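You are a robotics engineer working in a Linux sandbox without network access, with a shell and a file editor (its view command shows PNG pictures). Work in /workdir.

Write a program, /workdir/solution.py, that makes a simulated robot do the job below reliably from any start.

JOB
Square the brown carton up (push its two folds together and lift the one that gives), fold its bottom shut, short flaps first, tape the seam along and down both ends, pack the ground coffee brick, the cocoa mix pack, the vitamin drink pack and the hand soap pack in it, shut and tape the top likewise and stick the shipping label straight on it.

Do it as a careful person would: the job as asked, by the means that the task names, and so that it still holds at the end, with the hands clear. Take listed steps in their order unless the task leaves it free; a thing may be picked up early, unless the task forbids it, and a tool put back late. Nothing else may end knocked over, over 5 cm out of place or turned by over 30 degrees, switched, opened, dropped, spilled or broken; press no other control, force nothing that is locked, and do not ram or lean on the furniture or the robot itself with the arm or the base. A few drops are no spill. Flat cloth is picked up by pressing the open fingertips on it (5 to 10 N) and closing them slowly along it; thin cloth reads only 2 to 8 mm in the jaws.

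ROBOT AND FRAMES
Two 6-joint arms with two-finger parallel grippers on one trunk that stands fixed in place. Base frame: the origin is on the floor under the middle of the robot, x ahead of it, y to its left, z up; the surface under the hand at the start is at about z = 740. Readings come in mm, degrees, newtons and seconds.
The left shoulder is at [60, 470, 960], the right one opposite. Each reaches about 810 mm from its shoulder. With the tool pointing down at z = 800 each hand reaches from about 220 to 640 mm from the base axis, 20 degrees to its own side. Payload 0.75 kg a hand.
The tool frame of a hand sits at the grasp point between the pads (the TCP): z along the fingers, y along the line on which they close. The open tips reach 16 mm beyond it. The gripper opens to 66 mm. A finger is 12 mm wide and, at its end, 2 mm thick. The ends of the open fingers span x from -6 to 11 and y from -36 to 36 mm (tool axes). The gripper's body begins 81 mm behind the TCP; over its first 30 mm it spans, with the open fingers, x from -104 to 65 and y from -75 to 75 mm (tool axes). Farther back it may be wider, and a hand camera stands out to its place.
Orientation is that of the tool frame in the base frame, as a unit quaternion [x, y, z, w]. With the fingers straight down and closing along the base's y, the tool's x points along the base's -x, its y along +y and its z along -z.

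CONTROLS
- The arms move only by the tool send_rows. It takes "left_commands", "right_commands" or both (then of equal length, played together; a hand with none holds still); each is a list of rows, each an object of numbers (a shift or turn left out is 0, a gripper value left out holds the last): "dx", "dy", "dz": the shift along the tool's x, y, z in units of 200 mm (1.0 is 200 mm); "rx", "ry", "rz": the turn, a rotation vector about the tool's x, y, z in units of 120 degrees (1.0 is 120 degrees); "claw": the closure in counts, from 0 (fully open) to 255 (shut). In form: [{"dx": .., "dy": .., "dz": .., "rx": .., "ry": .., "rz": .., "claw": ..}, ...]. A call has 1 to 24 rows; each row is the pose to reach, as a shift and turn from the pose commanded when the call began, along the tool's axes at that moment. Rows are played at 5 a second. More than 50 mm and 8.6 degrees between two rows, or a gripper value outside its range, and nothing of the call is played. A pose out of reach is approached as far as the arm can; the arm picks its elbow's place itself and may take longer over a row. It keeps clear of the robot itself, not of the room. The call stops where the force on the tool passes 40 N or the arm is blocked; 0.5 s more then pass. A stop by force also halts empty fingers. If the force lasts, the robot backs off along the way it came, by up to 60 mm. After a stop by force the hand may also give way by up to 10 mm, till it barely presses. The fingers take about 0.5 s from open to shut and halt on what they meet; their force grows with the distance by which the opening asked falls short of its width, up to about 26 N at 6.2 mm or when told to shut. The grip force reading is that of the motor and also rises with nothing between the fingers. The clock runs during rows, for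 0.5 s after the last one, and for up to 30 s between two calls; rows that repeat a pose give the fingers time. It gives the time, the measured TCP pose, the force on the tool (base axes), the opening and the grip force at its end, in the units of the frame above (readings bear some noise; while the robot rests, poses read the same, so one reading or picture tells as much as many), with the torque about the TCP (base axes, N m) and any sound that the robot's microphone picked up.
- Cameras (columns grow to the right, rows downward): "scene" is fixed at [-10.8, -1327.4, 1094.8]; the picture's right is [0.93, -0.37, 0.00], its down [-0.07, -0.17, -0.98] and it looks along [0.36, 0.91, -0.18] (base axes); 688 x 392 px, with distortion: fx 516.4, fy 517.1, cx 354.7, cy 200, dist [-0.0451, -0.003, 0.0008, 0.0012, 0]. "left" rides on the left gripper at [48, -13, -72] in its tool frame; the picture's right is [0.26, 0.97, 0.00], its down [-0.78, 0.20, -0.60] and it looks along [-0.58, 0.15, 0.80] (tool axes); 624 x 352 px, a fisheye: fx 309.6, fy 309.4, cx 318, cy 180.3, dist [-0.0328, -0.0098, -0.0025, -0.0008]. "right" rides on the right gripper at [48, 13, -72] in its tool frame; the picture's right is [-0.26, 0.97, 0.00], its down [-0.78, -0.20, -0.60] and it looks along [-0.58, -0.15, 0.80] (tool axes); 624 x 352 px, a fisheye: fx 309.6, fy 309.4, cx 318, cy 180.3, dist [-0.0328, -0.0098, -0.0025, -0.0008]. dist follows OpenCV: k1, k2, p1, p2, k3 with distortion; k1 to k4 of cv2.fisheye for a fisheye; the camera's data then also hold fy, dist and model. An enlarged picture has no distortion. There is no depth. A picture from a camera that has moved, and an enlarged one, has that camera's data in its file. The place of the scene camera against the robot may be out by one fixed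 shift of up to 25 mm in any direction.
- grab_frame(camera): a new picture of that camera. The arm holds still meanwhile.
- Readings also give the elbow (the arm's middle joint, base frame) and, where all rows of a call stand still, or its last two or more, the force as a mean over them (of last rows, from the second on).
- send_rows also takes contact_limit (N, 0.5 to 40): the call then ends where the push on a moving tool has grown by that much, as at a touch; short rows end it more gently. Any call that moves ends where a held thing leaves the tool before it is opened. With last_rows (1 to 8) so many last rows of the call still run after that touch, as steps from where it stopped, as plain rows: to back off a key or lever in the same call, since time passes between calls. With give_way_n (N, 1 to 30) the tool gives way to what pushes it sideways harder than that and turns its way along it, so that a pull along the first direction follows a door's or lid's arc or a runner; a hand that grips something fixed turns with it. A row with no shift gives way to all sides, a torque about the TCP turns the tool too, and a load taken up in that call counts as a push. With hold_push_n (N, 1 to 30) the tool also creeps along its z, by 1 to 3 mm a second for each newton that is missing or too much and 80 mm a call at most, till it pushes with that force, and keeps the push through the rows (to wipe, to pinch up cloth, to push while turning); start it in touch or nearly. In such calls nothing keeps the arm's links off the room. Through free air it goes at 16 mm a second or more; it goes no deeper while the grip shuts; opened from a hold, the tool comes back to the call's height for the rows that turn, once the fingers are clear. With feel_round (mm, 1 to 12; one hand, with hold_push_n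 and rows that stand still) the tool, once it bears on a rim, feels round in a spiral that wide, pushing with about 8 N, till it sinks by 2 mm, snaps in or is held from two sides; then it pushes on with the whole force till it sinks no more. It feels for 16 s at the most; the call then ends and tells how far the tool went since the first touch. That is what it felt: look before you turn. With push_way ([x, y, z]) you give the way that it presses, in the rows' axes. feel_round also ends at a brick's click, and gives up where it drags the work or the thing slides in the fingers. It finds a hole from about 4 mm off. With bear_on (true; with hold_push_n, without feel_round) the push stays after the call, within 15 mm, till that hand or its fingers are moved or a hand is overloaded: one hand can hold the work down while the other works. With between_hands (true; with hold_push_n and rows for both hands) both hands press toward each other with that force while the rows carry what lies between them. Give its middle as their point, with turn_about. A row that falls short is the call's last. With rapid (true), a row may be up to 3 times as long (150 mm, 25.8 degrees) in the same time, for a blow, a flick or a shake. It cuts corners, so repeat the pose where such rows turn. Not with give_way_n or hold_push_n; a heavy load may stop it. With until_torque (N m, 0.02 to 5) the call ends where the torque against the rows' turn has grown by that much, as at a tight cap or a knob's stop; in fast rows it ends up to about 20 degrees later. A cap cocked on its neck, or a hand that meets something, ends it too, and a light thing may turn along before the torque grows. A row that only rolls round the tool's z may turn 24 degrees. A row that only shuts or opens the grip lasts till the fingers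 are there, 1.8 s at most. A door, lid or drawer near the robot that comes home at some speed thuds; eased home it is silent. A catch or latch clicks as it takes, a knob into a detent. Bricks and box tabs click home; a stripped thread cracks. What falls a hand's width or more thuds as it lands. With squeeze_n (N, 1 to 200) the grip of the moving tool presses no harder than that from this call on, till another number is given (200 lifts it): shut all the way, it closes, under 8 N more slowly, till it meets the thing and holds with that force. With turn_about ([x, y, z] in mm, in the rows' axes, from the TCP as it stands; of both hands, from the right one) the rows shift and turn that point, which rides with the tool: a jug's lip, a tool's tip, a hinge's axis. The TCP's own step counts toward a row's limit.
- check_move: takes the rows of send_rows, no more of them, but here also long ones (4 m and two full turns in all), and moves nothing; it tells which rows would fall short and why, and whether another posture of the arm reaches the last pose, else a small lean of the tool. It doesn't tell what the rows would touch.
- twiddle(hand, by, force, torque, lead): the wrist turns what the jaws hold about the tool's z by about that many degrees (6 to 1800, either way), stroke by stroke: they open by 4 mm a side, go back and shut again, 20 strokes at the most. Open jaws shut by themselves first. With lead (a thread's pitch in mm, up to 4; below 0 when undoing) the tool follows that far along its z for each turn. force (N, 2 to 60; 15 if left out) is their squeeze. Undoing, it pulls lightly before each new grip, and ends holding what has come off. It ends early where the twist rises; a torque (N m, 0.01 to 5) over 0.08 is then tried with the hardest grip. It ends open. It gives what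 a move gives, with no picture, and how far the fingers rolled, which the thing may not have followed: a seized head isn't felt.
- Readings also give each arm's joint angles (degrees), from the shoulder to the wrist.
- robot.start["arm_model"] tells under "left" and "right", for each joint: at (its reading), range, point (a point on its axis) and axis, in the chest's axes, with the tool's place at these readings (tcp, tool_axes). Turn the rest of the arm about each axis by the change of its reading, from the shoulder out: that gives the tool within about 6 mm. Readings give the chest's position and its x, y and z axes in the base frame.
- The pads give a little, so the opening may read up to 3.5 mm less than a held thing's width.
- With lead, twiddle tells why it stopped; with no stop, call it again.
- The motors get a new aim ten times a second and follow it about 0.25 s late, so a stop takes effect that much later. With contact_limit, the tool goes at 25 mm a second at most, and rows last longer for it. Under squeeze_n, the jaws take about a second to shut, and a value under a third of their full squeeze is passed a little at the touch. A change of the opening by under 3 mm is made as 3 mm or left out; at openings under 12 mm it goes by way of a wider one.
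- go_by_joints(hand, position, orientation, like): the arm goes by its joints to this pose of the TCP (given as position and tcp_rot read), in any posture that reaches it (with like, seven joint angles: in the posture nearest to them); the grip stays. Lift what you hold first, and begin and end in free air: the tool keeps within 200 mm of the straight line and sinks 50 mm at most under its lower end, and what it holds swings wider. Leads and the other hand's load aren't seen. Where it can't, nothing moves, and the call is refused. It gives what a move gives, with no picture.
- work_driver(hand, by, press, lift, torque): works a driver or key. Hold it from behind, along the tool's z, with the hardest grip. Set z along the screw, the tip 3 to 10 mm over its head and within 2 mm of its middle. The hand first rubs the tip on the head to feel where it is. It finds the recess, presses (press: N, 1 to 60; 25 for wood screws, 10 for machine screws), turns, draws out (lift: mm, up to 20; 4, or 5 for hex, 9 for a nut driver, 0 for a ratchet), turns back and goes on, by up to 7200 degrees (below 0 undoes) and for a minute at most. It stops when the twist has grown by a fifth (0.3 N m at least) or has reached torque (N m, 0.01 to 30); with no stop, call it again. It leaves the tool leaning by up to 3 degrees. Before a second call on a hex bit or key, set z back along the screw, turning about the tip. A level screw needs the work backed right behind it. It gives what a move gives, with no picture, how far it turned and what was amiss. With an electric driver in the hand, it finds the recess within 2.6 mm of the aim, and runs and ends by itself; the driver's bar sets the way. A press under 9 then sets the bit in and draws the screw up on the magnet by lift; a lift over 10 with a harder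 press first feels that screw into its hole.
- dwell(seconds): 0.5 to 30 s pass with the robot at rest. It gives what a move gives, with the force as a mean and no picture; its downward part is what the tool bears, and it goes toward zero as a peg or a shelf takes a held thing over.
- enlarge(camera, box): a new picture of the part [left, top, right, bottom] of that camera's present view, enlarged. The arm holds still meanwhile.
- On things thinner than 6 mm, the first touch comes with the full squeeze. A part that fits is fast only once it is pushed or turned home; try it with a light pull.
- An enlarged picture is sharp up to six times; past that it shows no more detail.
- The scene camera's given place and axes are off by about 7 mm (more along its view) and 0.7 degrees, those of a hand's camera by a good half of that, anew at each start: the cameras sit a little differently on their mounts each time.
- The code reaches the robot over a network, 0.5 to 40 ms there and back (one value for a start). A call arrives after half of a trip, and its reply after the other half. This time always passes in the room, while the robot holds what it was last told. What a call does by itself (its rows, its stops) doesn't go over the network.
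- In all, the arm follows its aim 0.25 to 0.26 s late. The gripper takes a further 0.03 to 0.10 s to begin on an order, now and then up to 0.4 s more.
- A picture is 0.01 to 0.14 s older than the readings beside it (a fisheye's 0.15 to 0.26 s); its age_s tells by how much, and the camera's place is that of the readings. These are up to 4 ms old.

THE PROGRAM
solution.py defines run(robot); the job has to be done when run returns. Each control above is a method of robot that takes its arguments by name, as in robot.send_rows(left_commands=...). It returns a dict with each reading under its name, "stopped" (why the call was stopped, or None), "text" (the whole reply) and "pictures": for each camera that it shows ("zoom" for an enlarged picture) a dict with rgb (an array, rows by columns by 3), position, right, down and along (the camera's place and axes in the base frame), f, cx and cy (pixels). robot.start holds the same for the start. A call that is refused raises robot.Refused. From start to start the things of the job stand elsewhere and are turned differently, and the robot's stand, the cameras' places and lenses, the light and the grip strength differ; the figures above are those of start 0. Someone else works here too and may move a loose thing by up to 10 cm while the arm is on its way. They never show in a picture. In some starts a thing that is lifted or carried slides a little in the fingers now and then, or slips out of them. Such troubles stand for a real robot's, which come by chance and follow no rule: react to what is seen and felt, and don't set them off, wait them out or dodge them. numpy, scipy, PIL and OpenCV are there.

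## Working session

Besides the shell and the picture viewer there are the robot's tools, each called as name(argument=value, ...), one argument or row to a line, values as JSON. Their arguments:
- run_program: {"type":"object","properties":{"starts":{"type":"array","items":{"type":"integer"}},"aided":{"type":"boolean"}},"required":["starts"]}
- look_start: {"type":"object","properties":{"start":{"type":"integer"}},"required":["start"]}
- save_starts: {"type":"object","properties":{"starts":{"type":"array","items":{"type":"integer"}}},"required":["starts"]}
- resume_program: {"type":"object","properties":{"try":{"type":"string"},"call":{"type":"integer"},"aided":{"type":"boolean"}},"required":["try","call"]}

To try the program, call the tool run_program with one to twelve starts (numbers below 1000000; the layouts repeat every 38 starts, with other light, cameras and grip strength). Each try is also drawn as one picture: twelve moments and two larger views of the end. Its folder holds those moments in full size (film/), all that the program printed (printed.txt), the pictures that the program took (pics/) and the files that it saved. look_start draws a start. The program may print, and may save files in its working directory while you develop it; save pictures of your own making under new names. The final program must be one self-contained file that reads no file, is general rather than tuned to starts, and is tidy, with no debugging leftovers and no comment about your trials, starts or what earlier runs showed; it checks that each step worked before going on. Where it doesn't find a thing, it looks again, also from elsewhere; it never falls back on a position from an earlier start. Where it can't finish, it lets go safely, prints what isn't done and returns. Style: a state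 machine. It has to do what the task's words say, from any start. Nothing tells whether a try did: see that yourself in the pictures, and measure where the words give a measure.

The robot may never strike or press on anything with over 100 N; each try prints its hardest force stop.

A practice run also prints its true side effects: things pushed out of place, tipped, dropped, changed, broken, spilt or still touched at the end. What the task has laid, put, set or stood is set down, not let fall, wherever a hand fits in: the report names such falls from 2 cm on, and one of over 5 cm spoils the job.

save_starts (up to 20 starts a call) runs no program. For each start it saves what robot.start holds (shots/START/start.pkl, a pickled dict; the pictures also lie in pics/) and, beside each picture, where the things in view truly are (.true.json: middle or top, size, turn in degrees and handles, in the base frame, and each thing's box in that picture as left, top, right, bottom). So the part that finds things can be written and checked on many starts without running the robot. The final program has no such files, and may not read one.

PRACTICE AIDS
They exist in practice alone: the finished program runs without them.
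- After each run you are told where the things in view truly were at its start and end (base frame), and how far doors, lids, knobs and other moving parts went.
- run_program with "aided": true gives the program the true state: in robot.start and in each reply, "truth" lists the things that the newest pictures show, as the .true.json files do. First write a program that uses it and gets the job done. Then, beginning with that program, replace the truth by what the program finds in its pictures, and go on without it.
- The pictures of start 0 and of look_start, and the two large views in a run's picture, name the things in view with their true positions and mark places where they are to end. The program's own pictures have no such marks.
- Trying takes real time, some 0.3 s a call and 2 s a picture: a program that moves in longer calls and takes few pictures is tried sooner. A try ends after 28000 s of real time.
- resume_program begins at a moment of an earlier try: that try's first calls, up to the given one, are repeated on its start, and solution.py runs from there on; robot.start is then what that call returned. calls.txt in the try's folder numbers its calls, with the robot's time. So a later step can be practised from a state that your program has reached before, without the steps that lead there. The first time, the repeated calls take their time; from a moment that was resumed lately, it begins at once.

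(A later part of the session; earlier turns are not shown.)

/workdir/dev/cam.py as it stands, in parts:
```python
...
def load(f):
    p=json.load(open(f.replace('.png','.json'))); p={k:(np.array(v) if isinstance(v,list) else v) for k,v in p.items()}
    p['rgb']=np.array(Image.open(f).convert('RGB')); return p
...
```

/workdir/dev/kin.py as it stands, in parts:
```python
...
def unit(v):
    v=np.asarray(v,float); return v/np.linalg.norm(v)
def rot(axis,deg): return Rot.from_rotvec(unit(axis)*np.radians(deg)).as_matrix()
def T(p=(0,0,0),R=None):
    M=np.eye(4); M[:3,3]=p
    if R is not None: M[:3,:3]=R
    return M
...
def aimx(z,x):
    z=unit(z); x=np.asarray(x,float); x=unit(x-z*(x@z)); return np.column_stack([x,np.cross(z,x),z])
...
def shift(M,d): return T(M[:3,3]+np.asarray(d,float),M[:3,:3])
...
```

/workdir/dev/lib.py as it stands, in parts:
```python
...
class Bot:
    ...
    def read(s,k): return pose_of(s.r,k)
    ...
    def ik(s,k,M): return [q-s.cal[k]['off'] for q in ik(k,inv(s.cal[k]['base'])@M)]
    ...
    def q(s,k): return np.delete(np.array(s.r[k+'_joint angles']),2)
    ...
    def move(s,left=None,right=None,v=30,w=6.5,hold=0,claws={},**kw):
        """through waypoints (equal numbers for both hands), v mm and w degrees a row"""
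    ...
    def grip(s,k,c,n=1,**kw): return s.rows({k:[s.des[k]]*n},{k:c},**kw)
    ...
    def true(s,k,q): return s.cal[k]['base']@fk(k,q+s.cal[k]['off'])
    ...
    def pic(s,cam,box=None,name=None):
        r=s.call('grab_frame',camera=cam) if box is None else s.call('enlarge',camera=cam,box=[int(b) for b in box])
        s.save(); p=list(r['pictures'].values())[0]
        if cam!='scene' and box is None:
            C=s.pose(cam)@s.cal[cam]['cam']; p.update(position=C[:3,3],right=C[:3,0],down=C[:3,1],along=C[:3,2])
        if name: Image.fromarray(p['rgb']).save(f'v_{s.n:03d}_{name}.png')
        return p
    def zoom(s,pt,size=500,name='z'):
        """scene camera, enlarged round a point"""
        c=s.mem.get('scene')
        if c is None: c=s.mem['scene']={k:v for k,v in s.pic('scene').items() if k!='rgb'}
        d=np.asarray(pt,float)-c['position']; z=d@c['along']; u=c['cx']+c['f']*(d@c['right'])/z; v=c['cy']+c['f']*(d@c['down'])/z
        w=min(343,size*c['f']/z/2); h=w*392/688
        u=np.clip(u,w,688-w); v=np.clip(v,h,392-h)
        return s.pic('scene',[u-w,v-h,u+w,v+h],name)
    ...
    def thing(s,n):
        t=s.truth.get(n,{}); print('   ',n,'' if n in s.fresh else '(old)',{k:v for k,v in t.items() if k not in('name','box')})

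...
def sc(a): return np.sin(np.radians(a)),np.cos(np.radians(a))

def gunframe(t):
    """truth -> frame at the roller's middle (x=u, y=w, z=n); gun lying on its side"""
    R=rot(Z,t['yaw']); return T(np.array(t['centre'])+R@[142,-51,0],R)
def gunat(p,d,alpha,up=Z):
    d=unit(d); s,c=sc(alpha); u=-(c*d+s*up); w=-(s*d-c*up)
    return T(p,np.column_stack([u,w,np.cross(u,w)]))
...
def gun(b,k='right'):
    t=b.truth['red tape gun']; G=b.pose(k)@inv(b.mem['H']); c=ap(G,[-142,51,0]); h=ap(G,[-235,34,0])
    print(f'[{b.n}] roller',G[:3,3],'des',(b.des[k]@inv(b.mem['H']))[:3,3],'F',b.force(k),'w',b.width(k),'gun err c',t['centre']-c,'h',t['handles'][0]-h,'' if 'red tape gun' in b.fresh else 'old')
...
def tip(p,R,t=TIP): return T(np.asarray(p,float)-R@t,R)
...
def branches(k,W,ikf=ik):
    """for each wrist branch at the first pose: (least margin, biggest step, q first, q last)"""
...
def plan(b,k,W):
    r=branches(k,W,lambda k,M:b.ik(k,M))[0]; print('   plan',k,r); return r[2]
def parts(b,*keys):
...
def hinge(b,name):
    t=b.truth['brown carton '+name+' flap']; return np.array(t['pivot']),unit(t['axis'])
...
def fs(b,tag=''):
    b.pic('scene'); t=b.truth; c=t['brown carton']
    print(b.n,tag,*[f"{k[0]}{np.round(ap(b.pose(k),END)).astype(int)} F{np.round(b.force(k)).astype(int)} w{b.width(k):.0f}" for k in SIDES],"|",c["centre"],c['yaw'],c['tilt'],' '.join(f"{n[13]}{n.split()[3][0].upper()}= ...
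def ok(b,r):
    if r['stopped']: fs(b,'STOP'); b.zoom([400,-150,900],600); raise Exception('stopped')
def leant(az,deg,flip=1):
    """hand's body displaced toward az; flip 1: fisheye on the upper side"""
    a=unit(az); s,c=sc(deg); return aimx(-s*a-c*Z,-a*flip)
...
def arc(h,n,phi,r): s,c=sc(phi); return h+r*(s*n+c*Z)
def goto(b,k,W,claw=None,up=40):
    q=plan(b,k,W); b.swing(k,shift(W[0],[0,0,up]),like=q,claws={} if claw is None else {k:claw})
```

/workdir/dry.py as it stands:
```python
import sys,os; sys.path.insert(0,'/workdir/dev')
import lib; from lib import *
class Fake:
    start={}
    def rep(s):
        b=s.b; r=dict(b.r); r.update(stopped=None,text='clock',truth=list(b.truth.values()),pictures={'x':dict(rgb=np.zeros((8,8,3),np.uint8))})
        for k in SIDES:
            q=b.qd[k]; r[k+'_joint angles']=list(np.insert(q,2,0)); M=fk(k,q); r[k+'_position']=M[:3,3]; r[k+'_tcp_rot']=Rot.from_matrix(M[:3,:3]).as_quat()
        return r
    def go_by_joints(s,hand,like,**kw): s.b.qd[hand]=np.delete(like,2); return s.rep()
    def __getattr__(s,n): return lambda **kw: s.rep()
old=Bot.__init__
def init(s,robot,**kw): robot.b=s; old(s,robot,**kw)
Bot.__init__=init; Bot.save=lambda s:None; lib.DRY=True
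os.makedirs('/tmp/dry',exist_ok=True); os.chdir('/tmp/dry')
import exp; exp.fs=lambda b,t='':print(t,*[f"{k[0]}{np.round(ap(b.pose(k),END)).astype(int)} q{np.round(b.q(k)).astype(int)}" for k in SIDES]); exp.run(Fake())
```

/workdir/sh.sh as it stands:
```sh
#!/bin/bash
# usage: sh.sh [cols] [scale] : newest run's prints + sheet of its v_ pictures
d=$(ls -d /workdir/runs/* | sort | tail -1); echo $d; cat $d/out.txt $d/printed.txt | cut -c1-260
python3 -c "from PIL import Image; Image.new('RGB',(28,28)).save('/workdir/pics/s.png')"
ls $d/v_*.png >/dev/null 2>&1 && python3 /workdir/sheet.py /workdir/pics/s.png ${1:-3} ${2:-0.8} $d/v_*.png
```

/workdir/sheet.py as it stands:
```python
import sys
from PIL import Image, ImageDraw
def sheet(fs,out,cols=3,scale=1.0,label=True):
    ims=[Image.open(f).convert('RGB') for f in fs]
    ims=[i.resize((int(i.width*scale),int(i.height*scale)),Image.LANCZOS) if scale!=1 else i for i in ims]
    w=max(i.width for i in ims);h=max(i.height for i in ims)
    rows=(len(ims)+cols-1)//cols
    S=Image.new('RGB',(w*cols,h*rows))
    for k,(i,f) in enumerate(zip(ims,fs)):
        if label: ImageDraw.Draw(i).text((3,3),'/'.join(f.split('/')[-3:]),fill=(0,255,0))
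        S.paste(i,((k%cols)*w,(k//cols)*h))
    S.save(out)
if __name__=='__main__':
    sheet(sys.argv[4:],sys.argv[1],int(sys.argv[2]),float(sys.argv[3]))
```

```bash
cd /workdir
cat > dev/exp.py <<'E'
from lib import *
import lib
def frame(b,end='bottom'):
    hs=[hinge(b,n+' '+end)[0] for n in ('front','back','left','right')]
    c=np.mean(hs,0); c[2]=(hs[0][2]+hs[1][2])/2; u=hinge(b,'back '+end)[1]*[1,1,0]; u=unit(u*np.sign(u[0])); return c,u,np.cross(Z,u)
def run(robot):
    b=Bot(robot,cal=18,resume=('039_start18',119)); b.verb=160; k='right'; l='left'
    b.move(right=[shift(b.des[k],[0,0,40]),shift(b.des[k],[0,-170,40])],claws={k:255})
    fs(b,'start'); c,u,v=frame(b); print(c,u)
    s,co=sc(30); R=rot(u,-15)@aimx(s*u-co*Z,-v); F=np.array([0,34*np.sign(R[:,1]@u),16])
    W=[tip(c+a*u+38*v+z*Z,R,F) for a,z in ((58,110),(58,45),(54,15),(47,-2))]
    goto(b,l,W,0,0); b.move(left=W[1],v=12); fs(b,'above'); b.push[l]=[(-4*Z,END)]; b.move(left=W[2],v=6); fs(b,'half'); b.push[l]=[(-8*Z,END)]; b.move(left=W[3],v=5); fs(b,'hold'); b.pic(l,name='hold')
    c,u,v=frame(b); h=c-75*v+35*u; R=leant(-v,45,1); TP=np.array([0,0,16.])
    def P(phi,r=62): s,co=sc(phi); return tip(arc(h,v,phi,r)+7*(-co*v+s*Z),R,TP)
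    W=[shift(P(0),-30*v+60*Z),shift(P(0),-15*v),P(0),P(15),P(30),P(45),P(60),P(75),P(90)]
    goto(b,k,W,255,0); b.move(right=W[1],v=12)
    for i in (3,4,5): ok(b,b.move(right=W[i],v=5)); fs(b,'long')
    b.pic(l,name='long45'); b.push[l]=[]; b.move(left=[b.des[l]@T([0,0,-80]),shift(b.des[l]@T([0,0,-80]),[0,80,40])],v=12); fs(b,'left off')
    b.push[k]=[(-8*Z,TP)]
    for i in (6,7,8): ok(b,b.move(right=W[i],v=5)); fs(b,'long')
    b.pic(l,name='long90'); b.zoom(c,500)
E
python3 dry.py | head -20
```

```text
start l[ 367  162 1024] q[ 36 -10 115  29  39  29] r[ 409 -216 1043] q[ 27   9  80  17  86 -61]
[408.5 -69.8 917. ] [ 1. -0. -0.]
   plan left (11, 4, array([ 58,  37,  48, 164, -68, -25]), array([ 59,  38,  67, 159, -49, -15]))
above l[438 -37 946] q[ 58  37  60 162 -56 -20] r[ 409 -216 1043] q[ 27   9  80  17  86 -61]
half l[434 -37 916] q[ 59  38  64 160 -52 -18] r[ 409 -216 1043] q[ 27   9  80  17  86 -61]
hold l[427 -37 899] q[ 59  38  67 159 -49 -15] r[ 409 -216 1043] q[ 27   9  80  17  86 -61]
   plan right (45, 2, array([18, 10, 90, 49, 71, 97]), array([30, 25, 90, 55, 53, 93]))
long l[427 -37 899] q[ 59  38  67 159 -49 -15] r[ 441 -137  979] q[24 16 93 52 61 94]
long l[427 -37 899] q[ 59  38  67 159 -49 -15] r[ 441 -121  974] q[26 18 91 52 60 95]
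long l[427 -37 899] q[ 59  38  67 159 -49 -15] r[ 442 -107  966] q[27 20 90 52 58 96]
left off l[ 388   63 1006] q[ 57  12  88 161 -53 -20] r[ 442 -107  966] q[27 20 90 52 58 96]
long l[ 388   63 1006] q[ 57  12  88 161 -53 -20] r[442 -96 954] q[28 22 90 52 56 96]
long l[ 388   63 1006] q[ 57  12  88 161 -53 -20] r[443 -88 940] q[29 23 90 53 55 95]
long l[ 388   63 1006] q[ 57  12  88 161 -53 -20] r[443 -84 924] q[30 25 90 55 53 93]
```

```bash
cd /workdir; python3 - <<'E'
s=open('dev/lib.py').read()
s=s.replace("r=branches(k,W,lambda k,M:b.ik(k,M))[0]; print","r=branches(k,W,lambda k,M:b.ik(k,M)); r=min(r,key=lambda o:(o[0]<6,-o[0] if o[0]<6 else np.abs(o[2]-b.q(k)).sum())); print")
open('dev/lib.py','w').write(s)
E
python3 dry.py | grep plan
```

```text
   plan left (10, 4, array([ 58,  37,  48, -16,  67, 155]), array([ 59,  38,  67, -21,  48, 165]))
   plan right (45, 2, array([18, 10, 90, 49, 71, 97]), array([30, 25, 90, 55, 53, 93]))
```

resume_program(
  try="039_start18",
  call=119,
  aided=true,
)

```text
start 18: the program ran to its end; ended at 164 s after 30 calls; force stops 0; side effects: wj carton back is still touched; picture: runs/040_start18/film.png
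truly, at the start (base frame, mm): brown carton middle [420.0, -135.0, 742.0], turned -90.0 degrees; ground coffee brick middle [335.0, 60.0, 760.0], turned 0.0 degrees; brown carton inside top [375.0, -135.0, 818.0], turned -90.0 degrees; cocoa mix pack middle [321.0, 220.0, 758.0], turned 137.0 degrees; vitamin drink pack middle [428.0, 107.0, 755.0], turned -84.0 degrees; hand soap pack middle [451.0, 198.0, 755.0], turned 174.0 degrees; shipping label middle [545.0, 100.0, 815.0], turned -90.0 degrees; brown carton front bottom flap middle [331.0, -135.0, 742.0], turned to 0.0 degrees (shut 90.0, open 0.0); brown carton left bottom flap middle [335.0, -100.0, 748.0], turned to 0.0 degrees (shut 90.0, open 0.0); label feeder middle [571.0, 100.0, 777.0], turned -90.0 degrees; brown carton left wall middle [420.0, -100.0, 748.0], turned to 2.0 degrees (shut 90.0, open 0.0); brown carton back bottom flap middle [331.0, -285.0, 751.0], turned to 0.0 degrees (shut 90.0, open 0.0); brown carton back wall middle [420.0, -285.0, 751.0], turned to 178.0 degrees (shut 90.0, open 0.0); brown carton right bottom flap middle [335.0, -320.0, 744.0], turned to -0.0 degrees (shut 90.0, open 0.0); brown carton left top flap middle [505.0, -100.0, 748.0], turned to 0.0 degrees (shut 90.0, open 0.0); brown carton front top flap middle [509.0, -135.0, 742.0], turned to 0.0 degrees (shut 90.0, open 0.0)
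truly, at the end (base frame, mm): brown carton middle [380.0, 85.0, 866.0], turned 171.0 degrees; brown carton inside top [368.0, 9.0, 911.0], turned 171.0 degrees; shipping label middle [545.0, 100.0, 815.0], turned -90.0 degrees; brown carton front bottom flap middle [384.0, 106.0, 949.0], turned to -34.3 degrees (shut 90.0, open 0.0); brown carton back bottom flap middle [357.0, -56.0, 954.0], turned to 16.9 degrees (shut 90.0, open 0.0); brown carton left bottom flap middle [441.0, -3.0, 920.0], turned to 79.8 degrees (shut 90.0, open 0.0); brown carton back wall middle [355.0, -67.0, 866.0], turned to 90.4 degrees (shut 90.0, open 0.0); brown carton left wall middle [478.0, -9.0, 866.0], turned to 89.6 degrees (shut 90.0, open 0.0); brown carton right bottom flap middle [294.0, 20.0, 919.0], turned to 81.5 degrees (shut 90.0, open 0.0); brown carton back top flap middle [355.0, -68.0, 778.0], turned to -1.1 degrees (shut 90.0, open 0.0); brown carton left top flap middle [478.0, -9.0, 781.0], turned to -0.0 degrees (shut 90.0, open 0.0); brown carton right wall middle [257.0, 26.0, 866.0], turned to 89.6 degrees (shut 90.0, open 0.0); brown carton front top flap middle [380.0, 82.0, 778.0], turned to 3.5 degrees (shut 90.0, open 0.0); brown carton right top flap middle [257.0, 27.0, 782.0], turned to -0.0 degrees (shut 90.0, open 0.0); label feeder middle [571.0, 100.0, 777.0], turned -90.0 degrees; carton leaflet middle [814.0, -240.0, 873.0], turned -90.0 degrees
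truly, parts that move: brown carton front bottom flap turns from 90 (shut) to 0 (open) degrees: 0 at the start, -43 to 0 on the way, -34.3 at the end; brown carton left bottom flap turns from 90 (shut) to 0 (open) degrees: 0 at the start, 0 to 144.6 on the way, 79.8 at the end; brown carton left wall turns from 90 (shut) to 0 (open) degrees: 2 at the start, 2 to 89.6 on the way, 89.6 at the end; brown carton back bottom flap turns from 90 (shut) to 0 (open) degrees: 0 at the start, -1.4 to 39.4 on the way, 16.9 at the end; brown carton back wall turns from 90 (shut) to 0 (open) degrees: 178 at the start, 90.4 to 178 on the way, 90.4 at the end; brown carton right bottom flap turns from 90 (shut) to 0 (open) degrees: -0 at the start, -0 to 116.7 on the way, 81.5 at the end; brown carton left top flap turns from 90 (shut) to 0 (open) degrees: 0 at the start, 0 to 0 on the way, -0 at the end; brown carton front top flap turns from 90 (shut) to 0 (open) degrees: 0 at the start, -3.8 to 3.5 on the way, 3.5 at the end
```

```bash
cd /workdir; ./sh.sh 2 1
```

```text
/workdir/runs/040_start18
121 start l[ 365  163 1021] F[ 1 -1 -1] w40 r[ 410 -213 1039] F[5 4 2] w0 | [415.0, 7.0, 866.0] 177.0 90 bB=-1 bT=1 fB=-34 fT=1 lB=80 lT=-0? lW=87 rB=60 rT=-0?
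[408.5 -69.8 917. ] [ 1. -0. -0.]
   plan left (10, 4, array([ 58,  37,  48, -16,  67, 155]), array([ 59,  38,  67, -21,  48, 165]))
124 above l[438 -39 936] F[ 2 -2  2] w66 r[ 408 -215 1038] F[3 2 2] w0 | [412.0, 8.0, 866.0] 178.0 90 bB=-1 bT=1? fB=-34 fT=1 lB=80 lT=-0 lW=87 rB=66 rT=-0?
126 half l[435 -35 902] F[ 2 -2  3] w66 r[ 409 -215 1038] F[3 2 1] w0 | [401.0, 14.0, 866.0] -179.0 90 bB=-1 bT=1? fB=-34 fT=1 lB=87 lT=-0 lW=87 rB=92 rT=-0?
128 hold l[432 -32 887] F[ 6 -2 16] w66 r[ 409 -215 1038] F[3 2 1] w0 | [398.0, 9.0, 866.0] -178.0 90 bB=-1 bT=1? fB=-43 fT=-4 lB=103 lT=-0 lW=87 rB=103 rT=-0?
   plan right (45, 2, array([18, 12, 88, 49, 74, 95]), array([30, 25, 90, 55, 56, 90]))
134 long l[432 -32 887] F[ 2  2 16] w66 r[ 441 -137  975] F[-4 -6  0] w0 | [398.0, 9.0, 866.0] -178.0 90 bB=12 bT=2 fB=-43 fT=-4 lB=103 lT=-0 lW=87 rB=103 rT=-0
136 long l[431 -32 886] F[ 3  3 16] w66 r[ 440 -122  972] F[-3 -7  1] w0 | [398.0, 9.0, 866.0] -178.0 90 bB=25 bT=2 fB=-43 fT=-4 lB=103 lT=-0 lW=87 rB=103 rT=-0
138 long l[431 -32 886] F[ 2  2 16] w66 r[ 439 -108  963] F[-4 -8  1] w0 | [398.0, 9.0, 866.0] -178.0 90 bB=39 bT=2 fB=-43 fT=-4 lB=103 lT=-0 lW=87 rB=103 rT=-0
141 left off l[389  60 999] F[ 4 -6  1] w66 r[ 437 -100  965] F[-1 -1  0] w0 | [381.0, 35.0, 866.0] -172.0 89 bB=19 bT=-1 fB=-34 fT=1 lB=80 lT=-0 lW=87 rB=89 rT=-0
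143 long l[388  60 998] F[ 3 -5  1] w66 r[435 -93 939] F[ 0 -2  1] w0 | [379.0, 50.0, 866.0] -171.0 84 bB=18 bT=-1 fB=-34 fT=2 lB=80 lT=-0 lW=88 rB=88 rT=-0
145 long l[389  61 998] F[ 3 -4  1] w66 r[433 -89 921] F[ 0 -1  2] w0 | [378.0, 65.0, 866.0] -177.0 86 bB=17 bT=-1 fB=-34 fT=3 lB=80 lT=-0 lW=88 rB=86 rT=-0
147 long l[389  62 997] F[ 2 -3  0] w66 r[434 -87 910] F[ 0 -4  7] w0 | [380.0, 85.0, 866.0] 171.0 90 bB=17 bT=-1 fB=-34 fT=4 lB=80 lT=-0 lW=90 rB=82 rT=-0
```

View /workdir/pics/s.png

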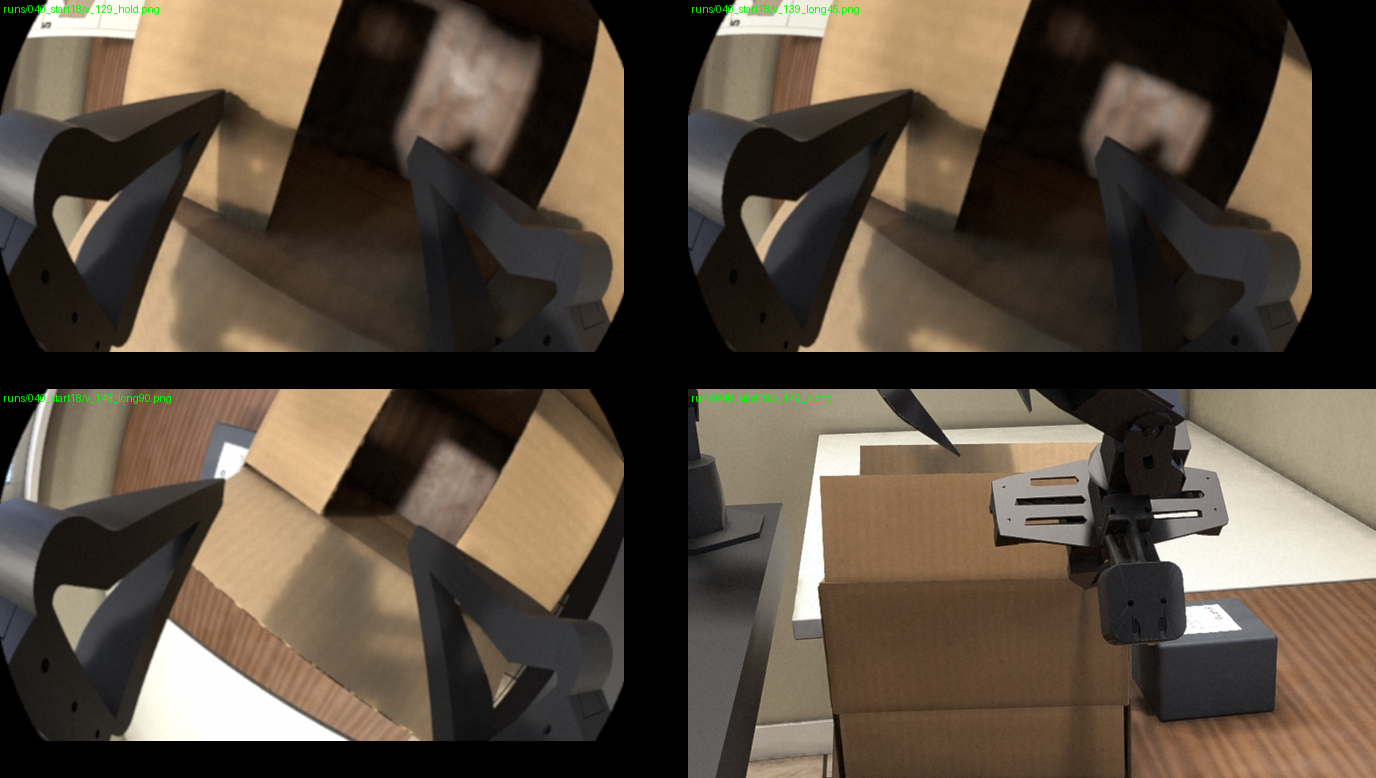

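```bash
cd /workdir
cat >> dev/lib.py <<'E'
def frame(b,end='bottom'):
    hs=[hinge(b,n+' '+end)[0] for n in ('front','back','left','right')]
    c=np.mean(hs,0); c[2]=(hs[0][2]+hs[1][2])/2; u=hinge(b,'back '+end)[1]*[1,1,0]; u=unit(u*np.sign(u[0])); return c,u,np.cross(Z,u)
E
cat > dev/exp.py <<'E'
from lib import *
def run(robot):
    b=Bot(robot,cal=18,resume=('040_start18',138)); b.verb=160; k='right'; l='left'
    c,u,v=frame(b); print(c,u); h=c-75*v+35*u; R=leant(-v,45,1); TP=np.array([0,0,16.])
    def P(phi,r=58): s,co=sc(phi); return tip(arc(h,v,phi,r)+7*(-co*v+s*Z),R,TP)
    b.push[k]=[(-4*Z+3*v,TP)]
    for phi in (60,75): ok(b,b.move(right=P(phi),v=5)); fs(b,'long')
    b.push[k]=[(-14*Z,TP)]; b.move(right=P(90),v=5); fs(b,'long')
    b.move(left=[b.des[l]@T([0,0,-90]),shift(b.des[l]@T([0,0,-90]),[0,60,30])],v=12); fs(b,'left off'); b.pic(l,name='long90')
    c,u,v=frame(b); h=c+75*v-45*u; R=rot(v,-15)@leant(v,40,1)
    def P(phi,r=58): s,co=sc(phi); return tip(arc(h,-v,phi,r)+7*(co*v+s*Z),R,TP)
    W=[shift(P(-36),45*v+80*Z),shift(P(-36),40*v),P(-36),P(-15),P(0),P(15),P(30),P(45),P(60),P(75),P(90)]
    goto(b,l,W,255,0); b.move(left=W[1:3],v=12); fs(b,'left at')
    for i in (4,6,8): ok(b,b.move(left=W[i-1:i+1],v=6)); fs(b,'long2')
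    b.push[l]=[(-14*Z,TP)]; b.move(left=W[-2:],v=6); fs(b,'shut'); b.pic(l,name='shut'); b.pic(k,name='shut'); b.zoom(c,500)
E
python3 dry.py | head -20
```

```text
[397.  -67.5 917. ] [ 1.  0. -0.]
long l[427 -37 899] q[ 59  38  67 -21  48 165] r[433 -95 952] q[28 22 89 53 59 93]
long l[427 -37 899] q[ 59  38  67 -21  48 165] r[433 -87 939] q[29 24 89 54 57 92]
long l[427 -37 899] q[ 59  38  67 -21  48 165] r[432 -83 924] q[30 25 90 55 56 90]
left off l[ 383   45 1004] q[ 59  14  85 -19  53 162] r[432 -83 924] q[30 25 90 55 56 90]
   plan left (45, 3, array([ 44,  -3, 105,  29,  41, 118]), array([ 57,  25,  90,  24,  25, 129]))
left at l[349  46 960] q[ 49   8 107  34  28 114] r[432 -83 924] q[30 25 90 55 56 90]
long2 l[350  13 975] q[ 52  11  99  27  30 123] r[432 -83 924] q[30 25 90 55 56 90]
long2 l[350 -17 971] q[ 54  16  93  24  31 128] r[432 -83 924] q[30 25 90 55 56 90]
long2 l[351 -41 952] q[ 56  21  90  22  29 130] r[432 -83 924] q[30 25 90 55 56 90]
shut l[352 -52 924] q[ 57  25  90  24  25 129] r[432 -83 924] q[30 25 90 55 56 90]
```

resume_program(
  try="040_start18",
  call=138,
  aided=true,
)

```text
start 18: the program ran to its end; ended at 176 s after 23 calls; force stops 0; side effects: wj carton back bottom is still touched; wj carton front bottom is still touched; picture: runs/041_start18/film.png
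truly, at the start (base frame, mm): brown carton middle [420.0, -135.0, 742.0], turned -90.0 degrees; ground coffee brick middle [335.0, 60.0, 760.0], turned 0.0 degrees; brown carton inside top [375.0, -135.0, 818.0], turned -90.0 degrees; cocoa mix pack middle [321.0, 220.0, 758.0], turned 137.0 degrees; vitamin drink pack middle [428.0, 107.0, 755.0], turned -84.0 degrees; hand soap pack middle [451.0, 198.0, 755.0], turned 174.0 degrees; shipping label middle [545.0, 100.0, 815.0], turned -90.0 degrees; brown carton front bottom flap middle [331.0, -135.0, 742.0], turned to 0.0 degrees (shut 90.0, open 0.0); brown carton left bottom flap middle [335.0, -100.0, 748.0], turned to 0.0 degrees (shut 90.0, open 0.0); label feeder middle [571.0, 100.0, 777.0], turned -90.0 degrees; brown carton left wall middle [420.0, -100.0, 748.0], turned to 2.0 degrees (shut 90.0, open 0.0); brown carton back bottom flap middle [331.0, -285.0, 751.0], turned to 0.0 degrees (shut 90.0, open 0.0); brown carton back wall middle [420.0, -285.0, 751.0], turned to 178.0 degrees (shut 90.0, open 0.0); brown carton right bottom flap middle [335.0, -320.0, 744.0], turned to -0.0 degrees (shut 90.0, open 0.0); brown carton left top flap middle [505.0, -100.0, 748.0], turned to 0.0 degrees (shut 90.0, open 0.0); brown carton front top flap middle [509.0, -135.0, 742.0], turned to 0.0 degrees (shut 90.0, open 0.0)
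truly, at the end (base frame, mm): brown carton middle [398.0, 10.0, 866.0], turned -178.0 degrees; ground coffee brick middle [335.0, 60.0, 760.0], turned 0.0 degrees; brown carton inside top [400.0, -67.0, 911.0], turned -178.0 degrees; cocoa mix pack middle [321.0, 220.0, 758.0], turned 137.0 degrees; hand soap pack middle [451.0, 198.0, 755.0], turned 174.0 degrees; shipping label middle [545.0, 100.0, 815.0], turned -90.0 degrees; brown carton back bottom flap middle [395.0, -105.0, 917.0], turned to 90.6 degrees (shut 90.0, open 0.0); brown carton front bottom flap middle [399.0, -28.0, 917.0], turned to 90.6 degrees (shut 90.0, open 0.0); brown carton right bottom flap middle [323.0, -71.0, 906.0], turned to 100.7 degrees (shut 90.0, open 0.0); brown carton left bottom flap middle [471.0, -63.0, 907.0], turned to 99.2 degrees (shut 90.0, open 0.0); brown carton back wall middle [396.0, -144.0, 866.0], turned to 92.6 degrees (shut 90.0, open 0.0); brown carton right wall middle [285.0, -70.0, 866.0], turned to 87.4 degrees (shut 90.0, open 0.0); brown carton left wall middle [509.0, -63.0, 866.0], turned to 87.4 degrees (shut 90.0, open 0.0); brown carton back top flap middle [396.0, -143.0, 778.0], turned to 0.7 degrees (shut 90.0, open 0.0); brown carton right top flap middle [285.0, -70.0, 781.0], turned to -0.0 degrees (shut 90.0, open 0.0); brown carton left top flap middle [509.0, -63.0, 781.0], turned to -0.0 degrees (shut 90.0, open 0.0)
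truly, parts that move: brown carton front bottom flap turns from 90 (shut) to 0 (open) degrees: 0 at the start, -43 to 90.6 on the way, 90.6 at the end; brown carton left bottom flap turns from 90 (shut) to 0 (open) degrees: 0 at the start, 0 to 103.4 on the way, 99.2 at the end; brown carton left wall turns from 90 (shut) to 0 (open) degrees: 2 at the start, 2 to 87.4 on the way, 87.4 at the end; brown carton back bottom flap turns from 90 (shut) to 0 (open) degrees: 0 at the start, -1.4 to 90.7 on the way, 90.6 at the end; brown carton back wall turns from 90 (shut) to 0 (open) degrees: 178 at the start, 92.6 to 178 on the way, 92.6 at the end; brown carton right bottom flap turns from 90 (shut) to 0 (open) degrees: -0 at the start, -0 to 103.2 on the way, 100.7 at the end; brown carton left top flap turns from 90 (shut) to 0 (open) degrees: 0 at the start, 0 to 0 on the way, -0 at the end; brown carton front top flap turns from 90 (shut) to 0 (open) degrees: 0 at the start, -3.8 to 0.6 on the way, -2.4 at the end
```

```bash
cd /workdir; ./sh.sh 2 1
```

```text
/workdir/runs/041_start18
[397.  -67.5 917. ] [ 1.  0. -0.]
140 long l[431 -31 887] F[ 2  1 16] w66 r[438 -96 949] F[ 5 -2  7] w0 | [398.0, 9.0, 866.0] -178.0 90 bB=58 bT=2? fB=-43 fT=-3 lB=103 lT=-0 lW=87 rB=103 rT=-0?
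142 long l[431 -32 887] F[ 2  2 16] w66 r[437 -88 934] F[ 5 -2  7] w0 | [398.0, 9.0, 866.0] -178.0 90 bB=75 bT=2? fB=-43 fT=-3 lB=103 lT=-0 lW=87 rB=103 rT=-0?
144 long l[431 -31 886] F[ 1  5 15] w66 r[433 -88 919] F[-1 -6 23] w0 | [398.0, 10.0, 866.0] -178.0 90 bB=91 bT=2? fB=-43 fT=-3 lB=103 lT=-0 lW=87 rB=103 rT=-0?
146 left off l[384  44 994] F[ 3 -5  1] w66 r[432 -85 919] F[ 2 -1 21] w0 | [398.0, 12.0, 866.0] -178.0 90 bB=91 bT=-1 fB=-34 fT=-3? lB=100 lT=-0 lW=87 rB=101 rT=-0?
   plan left (45, 3, array([ 44,  -3, 105,  29,  42, 118]), array([ 57,  24,  90,  24,  25, 128]))
150 left at l[351  48 958] F[-3  4  1] w0 r[432 -85 918] F[ 1 -1 21] w0 | [398.0, 12.0, 866.0] -178.0 90 bB=91 bT=-1 fB=-30 fT=-1 lB=100 lT=-0 lW=87 rB=101 rT=-0?
152 long2 l[353  16 969] F[-2  6 -1] w0 r[433 -86 918] F[ 0 -1 20] w0 | [398.0, 12.0, 866.0] -178.0 90 bB=91 bT=-1 fB=3 fT=-1 lB=99 lT=-0 lW=87 rB=101 rT=-0?
154 long2 l[354 -13 965] F[-3  7  0] w0 r[433 -86 918] F[ 0 -2 21] w0 | [398.0, 12.0, 866.0] -178.0 90 bB=91 bT=-1 fB=30 fT=-1 lB=99 lT=-0 lW=87 rB=101 rT=-0?
156 long2 l[357 -37 950] F[-3 10  3] w0 r[433 -86 918] F[-1 -3 22] w0 | [398.0, 12.0, 866.0] -178.0 90 bB=91 bT=-1 fB=56 fT=-1 lB=99 lT=-0 lW=87 rB=101 rT=-0?
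158 shut l[354 -43 918] F[-1  7 24] w0 r[433 -87 918] F[-4 -9 23] w0 | [398.0, 10.0, 866.0] -178.0 90 bB=91 bT=1 fB=91 fT=-2 lB=99 lT=-0? lW=87 rB=101 rT=-0
```

View /workdir/pics/s.png

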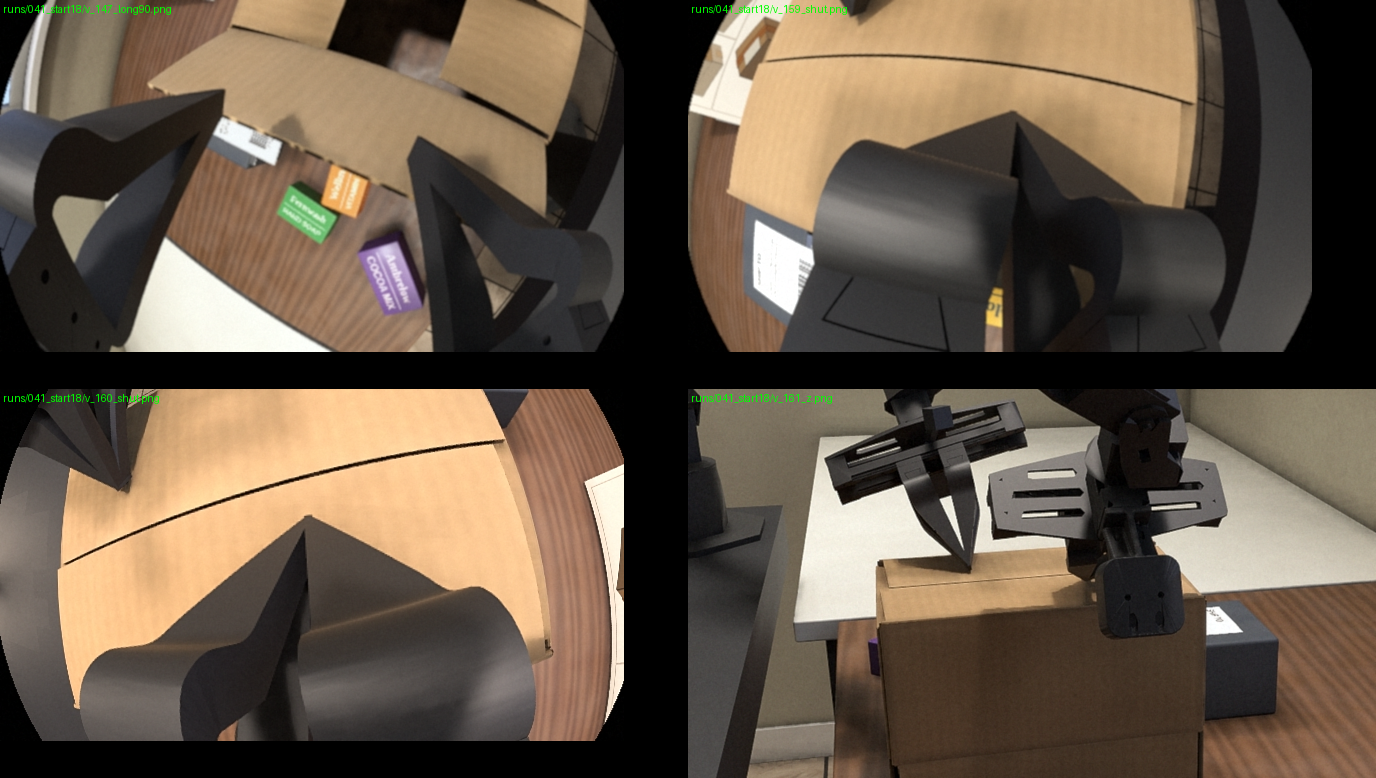

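```bash
cd /workdir
ls pics | head -50; ls runs/01[2-9]*/v_* | head -60; python3 -c "
import json;d=json.load(open('shots/18/pics/000_scene.true.json')) if 0 else None" ; ls shots/18 shots/18/pics
```

```text
s.png
sheet_a.png
sheet_b.png
runs/012_start19/v_033_z.png
runs/012_start19/v_040_z.png
runs/014_start18/v_005_r.png
runs/014_start18/v_007_r.png
runs/014_start18/v_008_z.png
runs/014_start18/v_010_r.png
runs/014_start18/v_012_r.png
runs/014_start18/v_013_z.png
runs/014_start18/v_016_r.png
runs/014_start18/v_017_s.png
runs/016_start18/v_009_r.png
runs/016_start18/v_011_z.png
runs/016_start18/v_023_r.png
runs/016_start18/v_025_z.png
runs/016_start18/v_035_r.png
runs/016_start18/v_037_z.png
runs/016_start18/v_047_r.png
runs/016_start18/v_049_z.png
runs/018_start18/v_013_l.png
runs/018_start18/v_014_z.png
runs/018_start18/v_016_l.png
runs/018_start18/v_019_l.png
runs/018_start18/v_021_l.png
runs/018_start18/v_023_l.png
runs/018_start18/v_025_l.png
runs/018_start18/v_026_z.png
runs/019_start18/v_016_z.png
runs/019_start18/v_017_h.png
runs/019_start18/v_021_z.png
runs/019_start18/v_023_z.png
runs/019_start18/v_028_z.png
runs/019_start18/v_030_z.png
runs/019_start18/v_032_z.png
shots/18:
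pics
start.pkl

shots/18/pics:
000_left.json
000_left.png
000_left.true.json
000_right.json
000_right.png
000_right.true.json
000_scene.json
000_scene.png
000_scene.true.json
```

```bash
cd /workdir; python3 sheet.py pics/s.png 2 1 runs/014_start18/v_005_r.png runs/018_start18/v_014_z.png runs/019_start18/v_017_h.png runs/019_start18/v_021_z.png runs/019_start18/v_030_z.png runs/018_start18/v_019_l.png; cat runs/018_start18/out.txt | cut -c1-220 | head -12; ls runs/018_start18
```

```text
[array([-23.7,  23.6, 139.9, 128.8,  26. ,  23.9]), array([ -23.7,   23.6,  139.9,  -51.2,  -19.4, -156.1])] [array([   2. ,   20.9,   82.5,   61.1,   77.8, -108.5]), array([   2. ,   20.9,   82.5, -118.9,  -71.3,   71.5
[9] roller [ 587.3 -558.   924.6] des [ 587.7 -551.6  919. ] F [-1.  -0.6 -8. ] w 21.8 gun err c [1.9 1.6 0.6] h [1.1 0.7 0.2] 
[11] t=19.9 
    r: p [ 523.7 -281.9 1035.7] lag [ 2.  -1.9 -0.4] [-0.6  0.3 -0.7] F [-6.2  0.7 -4.9] w 21.8 q [   2   21   82   60   78 -108]
[ 405.8 -126.8  864.3] [array([ 63.6,  63. ,  28.1, -14.5,  61.5, -27.6]), array([ 63.6,  63. ,  28.1, 165.5, -62.3, 152.4])]
[13] roller [ 522.8 -293.1  850.5] des [ 520. -290.  850.] F [-3.7  0.1 -5.3] w 21.8 gun err c [ 0.6  3.  -3.2] h [-0.5 -4.  -2.9] 
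[16] roller [ 520.8 -293.7  775.1] des [ 520. -290.  775.] F [ 1.   0.7 -2.8] w 21.8 gun err c [ 0.6  2.9 -3.8] h [-0.5 -4.2 -3.4] 
[17] roller [ 522.2 -293.   765.8] des [ 520. -290.  763.] F [ 1.  -0.7  1.6] w 21.8 gun err c [-0.2  2.9 -3.6] h [ 0.  -4.2 -3.1] 
[19] roller [ 523.9 -291.4  765.4] des [ 520. -290.  762.] F [ 1.7 -0.4  7.8] w 21.8 gun err c [ 0.2  2.1 -3.4] h [ 0.  -4.5 -2.6] 
[21] roller [ 496.7 -294.9  765. ] des [ 490. -290.  762.] F [ 5.5 -0.8  4. ] w 21.8 gun err c [ 0.4  2.5 -3.2] h [-0.1 -3.6 -2.2] 
    carton [420.0, -135.0, 746.0] yaw -90.0 tilt 2 backB=0 backT=0 backW=178 frontB=-0 frontT=0 leftB=0 leftT=0 leftW=2 rightB=-0? rightT=-0? rightW=2?
[23] roller [ 458.2 -293.9  765.2] des [ 450. -290.  762.] F [ 4.9 -2.   3.1] w 21.8 gun err c [ 0.3  2.9 -2.5] h [ 0.6 -3.1 -2.2] 
calls.txt
film
film.png
hist.pkl
out.txt
pics
printed.txt
solution.py
v_013_l.png
v_014_z.png
v_016_l.png
v_019_l.png
v_021_l.png
v_023_l.png
v_025_l.png
v_026_z.png
```

View /workdir/pics/s.png

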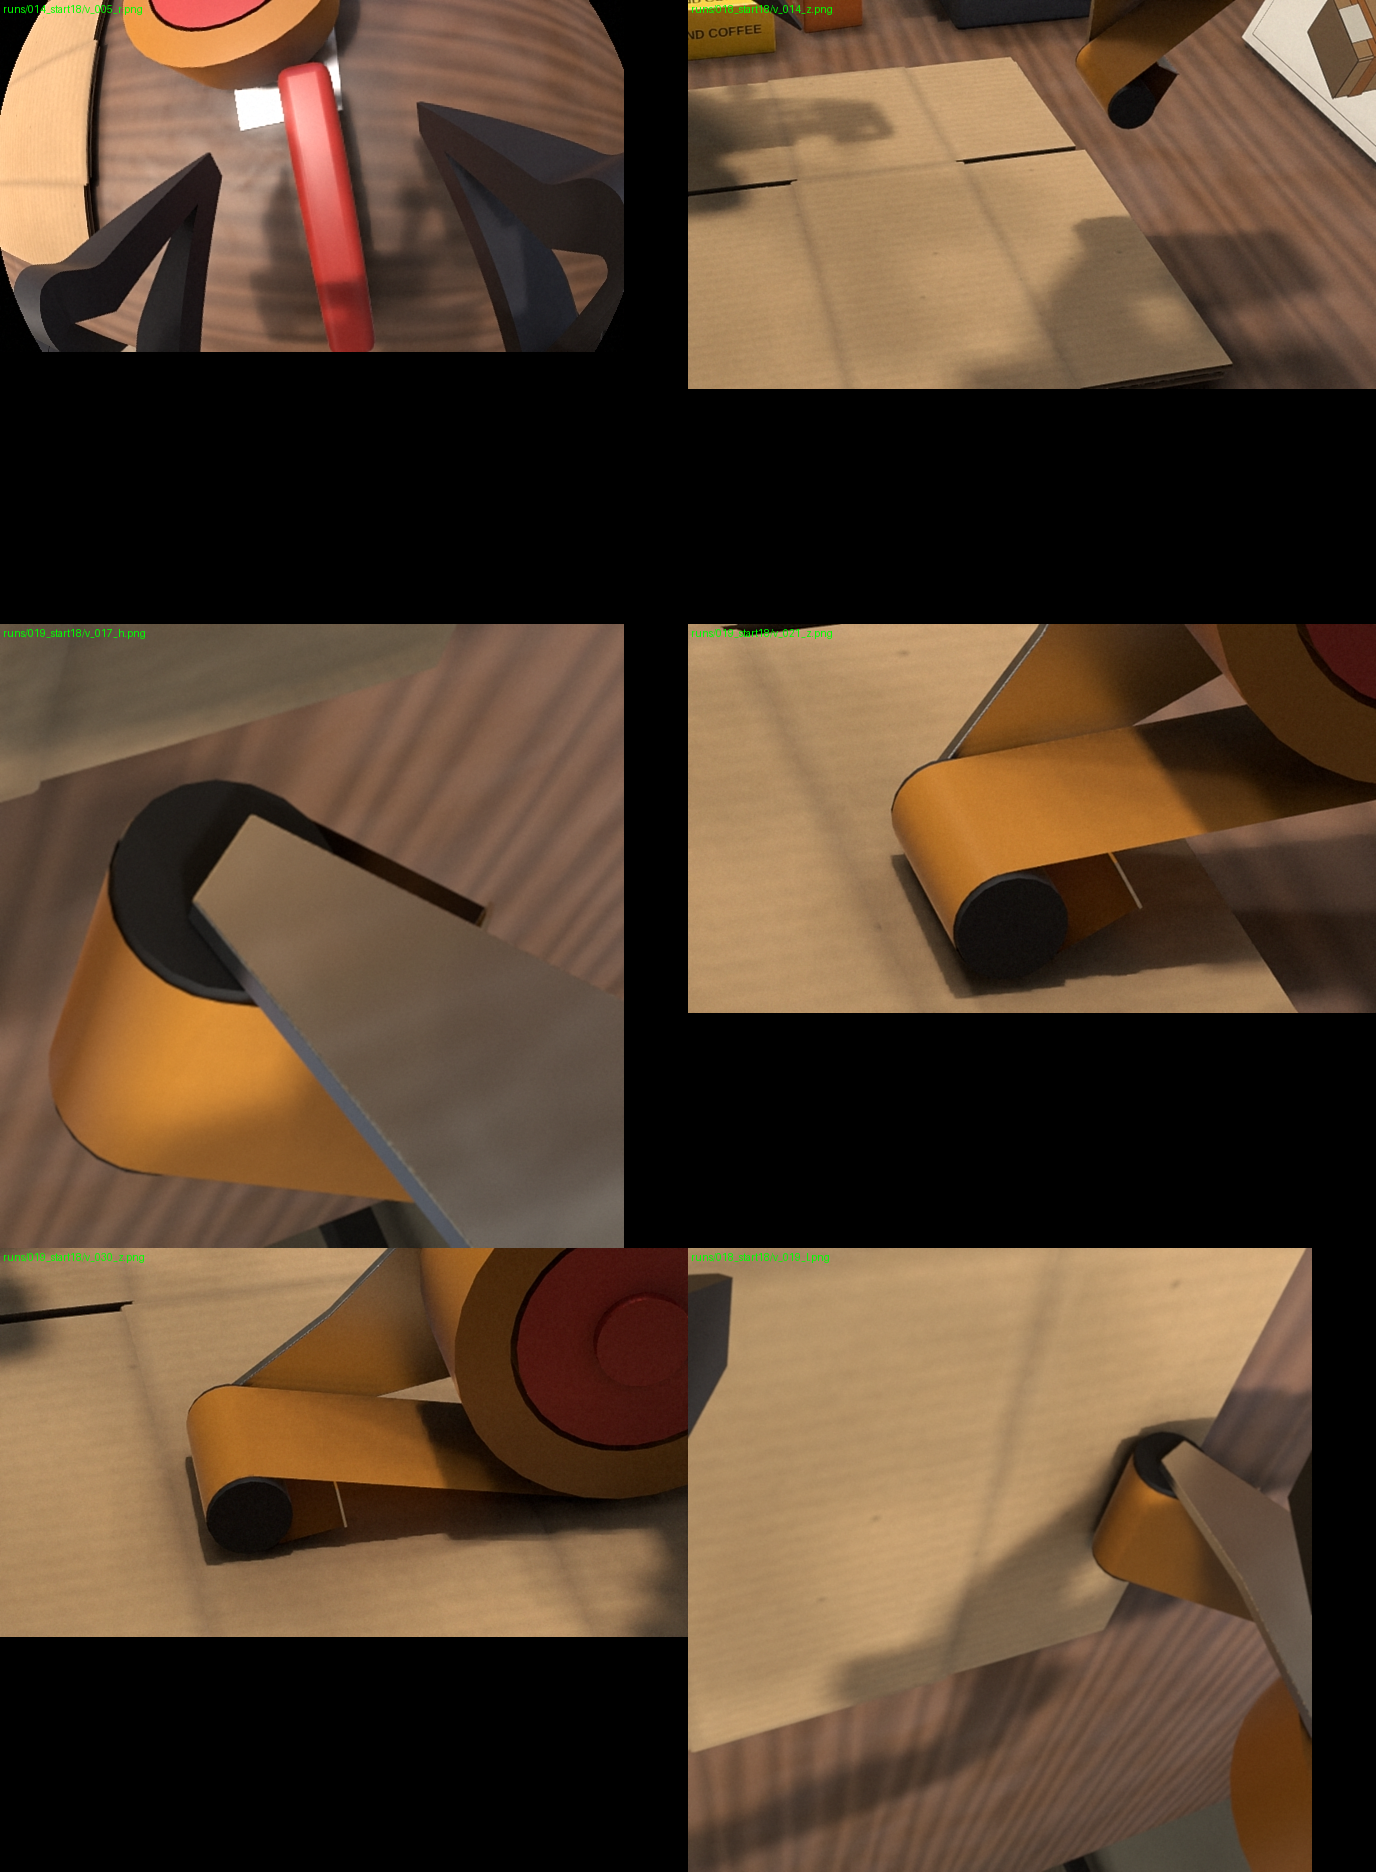

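```bash
cd /workdir; cat > dev/exp.py <<'E'
from lib import *
def run(robot):
    b=Bot(robot,cal=18,resume=('041_start18',161)); b.verb=160; k='right'; l='left'
    c,u,v=frame(b); print(c,u); b.mem['F']=(c,u,v)
    b.push[l]=[]; b.move(left=shift(b.des[l],[0,15,75]),v=12)
    R=leant(-u,30,-1)
    W=[tip(c-62*u+z*Z,R,END) for z in (80,55,2)]
    goto(b,l,W,0,0); b.move(left=W[1],v=12); b.push[l]=[(-18*Z,END)]; b.move(left=W[2],v=7); fs(b,'span')
    b.move(right=shift(b.des[k],[0,-100,110]),v=20); fs(b,'right off')
    G=gunframe(b.truth['red tape gun']); s,co=sc(30); H=T([-40-142,34,-10],aimx([s,0,-co],X)); b.mem['H']=H; b.mem['G0']=G; b.thing('red tape gun')
    W=[shift(G@H,[0,0,150]),G@H@T([0,0,-50]),G@H]
    goto(b,k,W,90,60); b.move(right=W,v=20); b.grip(k,255); b.move(right=shift(W[-1],[0,0,200]),v=15); b.pic(k); gun(b)
    def P(a,z,al): return gunat(c+a*u+z*Z,-u,al)@H
    W=[P(160,60,90),P(160,-45,90),P(124,-45,90),P(124,0,90),P(110,14,85),P(-110,14,40),P(-124,0,35),P(-124,-45,35),P(-124,-45,50)]
    goto(b,k,W,None,0); b.pic('scene'); gun(b); b.zoom(c,600); fs(b,'ready')
E
python3 dry.py | head -20
```

```text
[397.  -66.5 917. ] [ 1.  0. -0.]
   plan left (-99, 0, None, None)Traceback (most recent call last):
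  File "/workdir/dry.py", line 16, in <module>
    import exp; exp.fs=lambda b,t='':print(t,*[f"{k[0]}{np.round(ap(b.pose(k),END)).astype(int)} q{np.round(b.q(k)).astype(int)}" for k in SIDES]); exp.run(Fake())
                                                                                                                                                    ~~~~~~~^^^^^^^^
  File "/workdir/dev/exp.py", line 8, in run
    goto(b,l,W,0,0); b.move(left=W[1],v=12); b.push[l]=[(-18*Z,END)]; b.move(left=W[2],v=7); fs(b,'span')
    ~~~~^^^^^^^^^^^
  File "/workdir/dev/lib.py", line 233, in goto
    q=plan(b,k,W); b.swing(k,shift(W[0],[0,0,up]),like=q,claws={} if claw is None else {k:claw})
                   ~~~~~~~^^^^^^^^^^^^^^^^^^^^^^^^^^^^^^^^^^^^^^^^^^^^^^^^^^^^^^^^^^^^^^^^^^^^^^
  File "/workdir/dev/lib.py", line 110, in swing
    sol=[q for q in s.ik(k,M) if margin(q)>0]; q0=s.qd[k]; q1=min(sol,key=lambda q:np.abs(q-(q0 if like is None else like)).sum())
                                                              ~~~^^^^^^^^^^^^^^^^^^^^^^^^^^^^^^^^^^^^^^^^^^^^^^^^^^^^^^^^^^^^^^^^^
ValueError: min() iterable argument is empty
```

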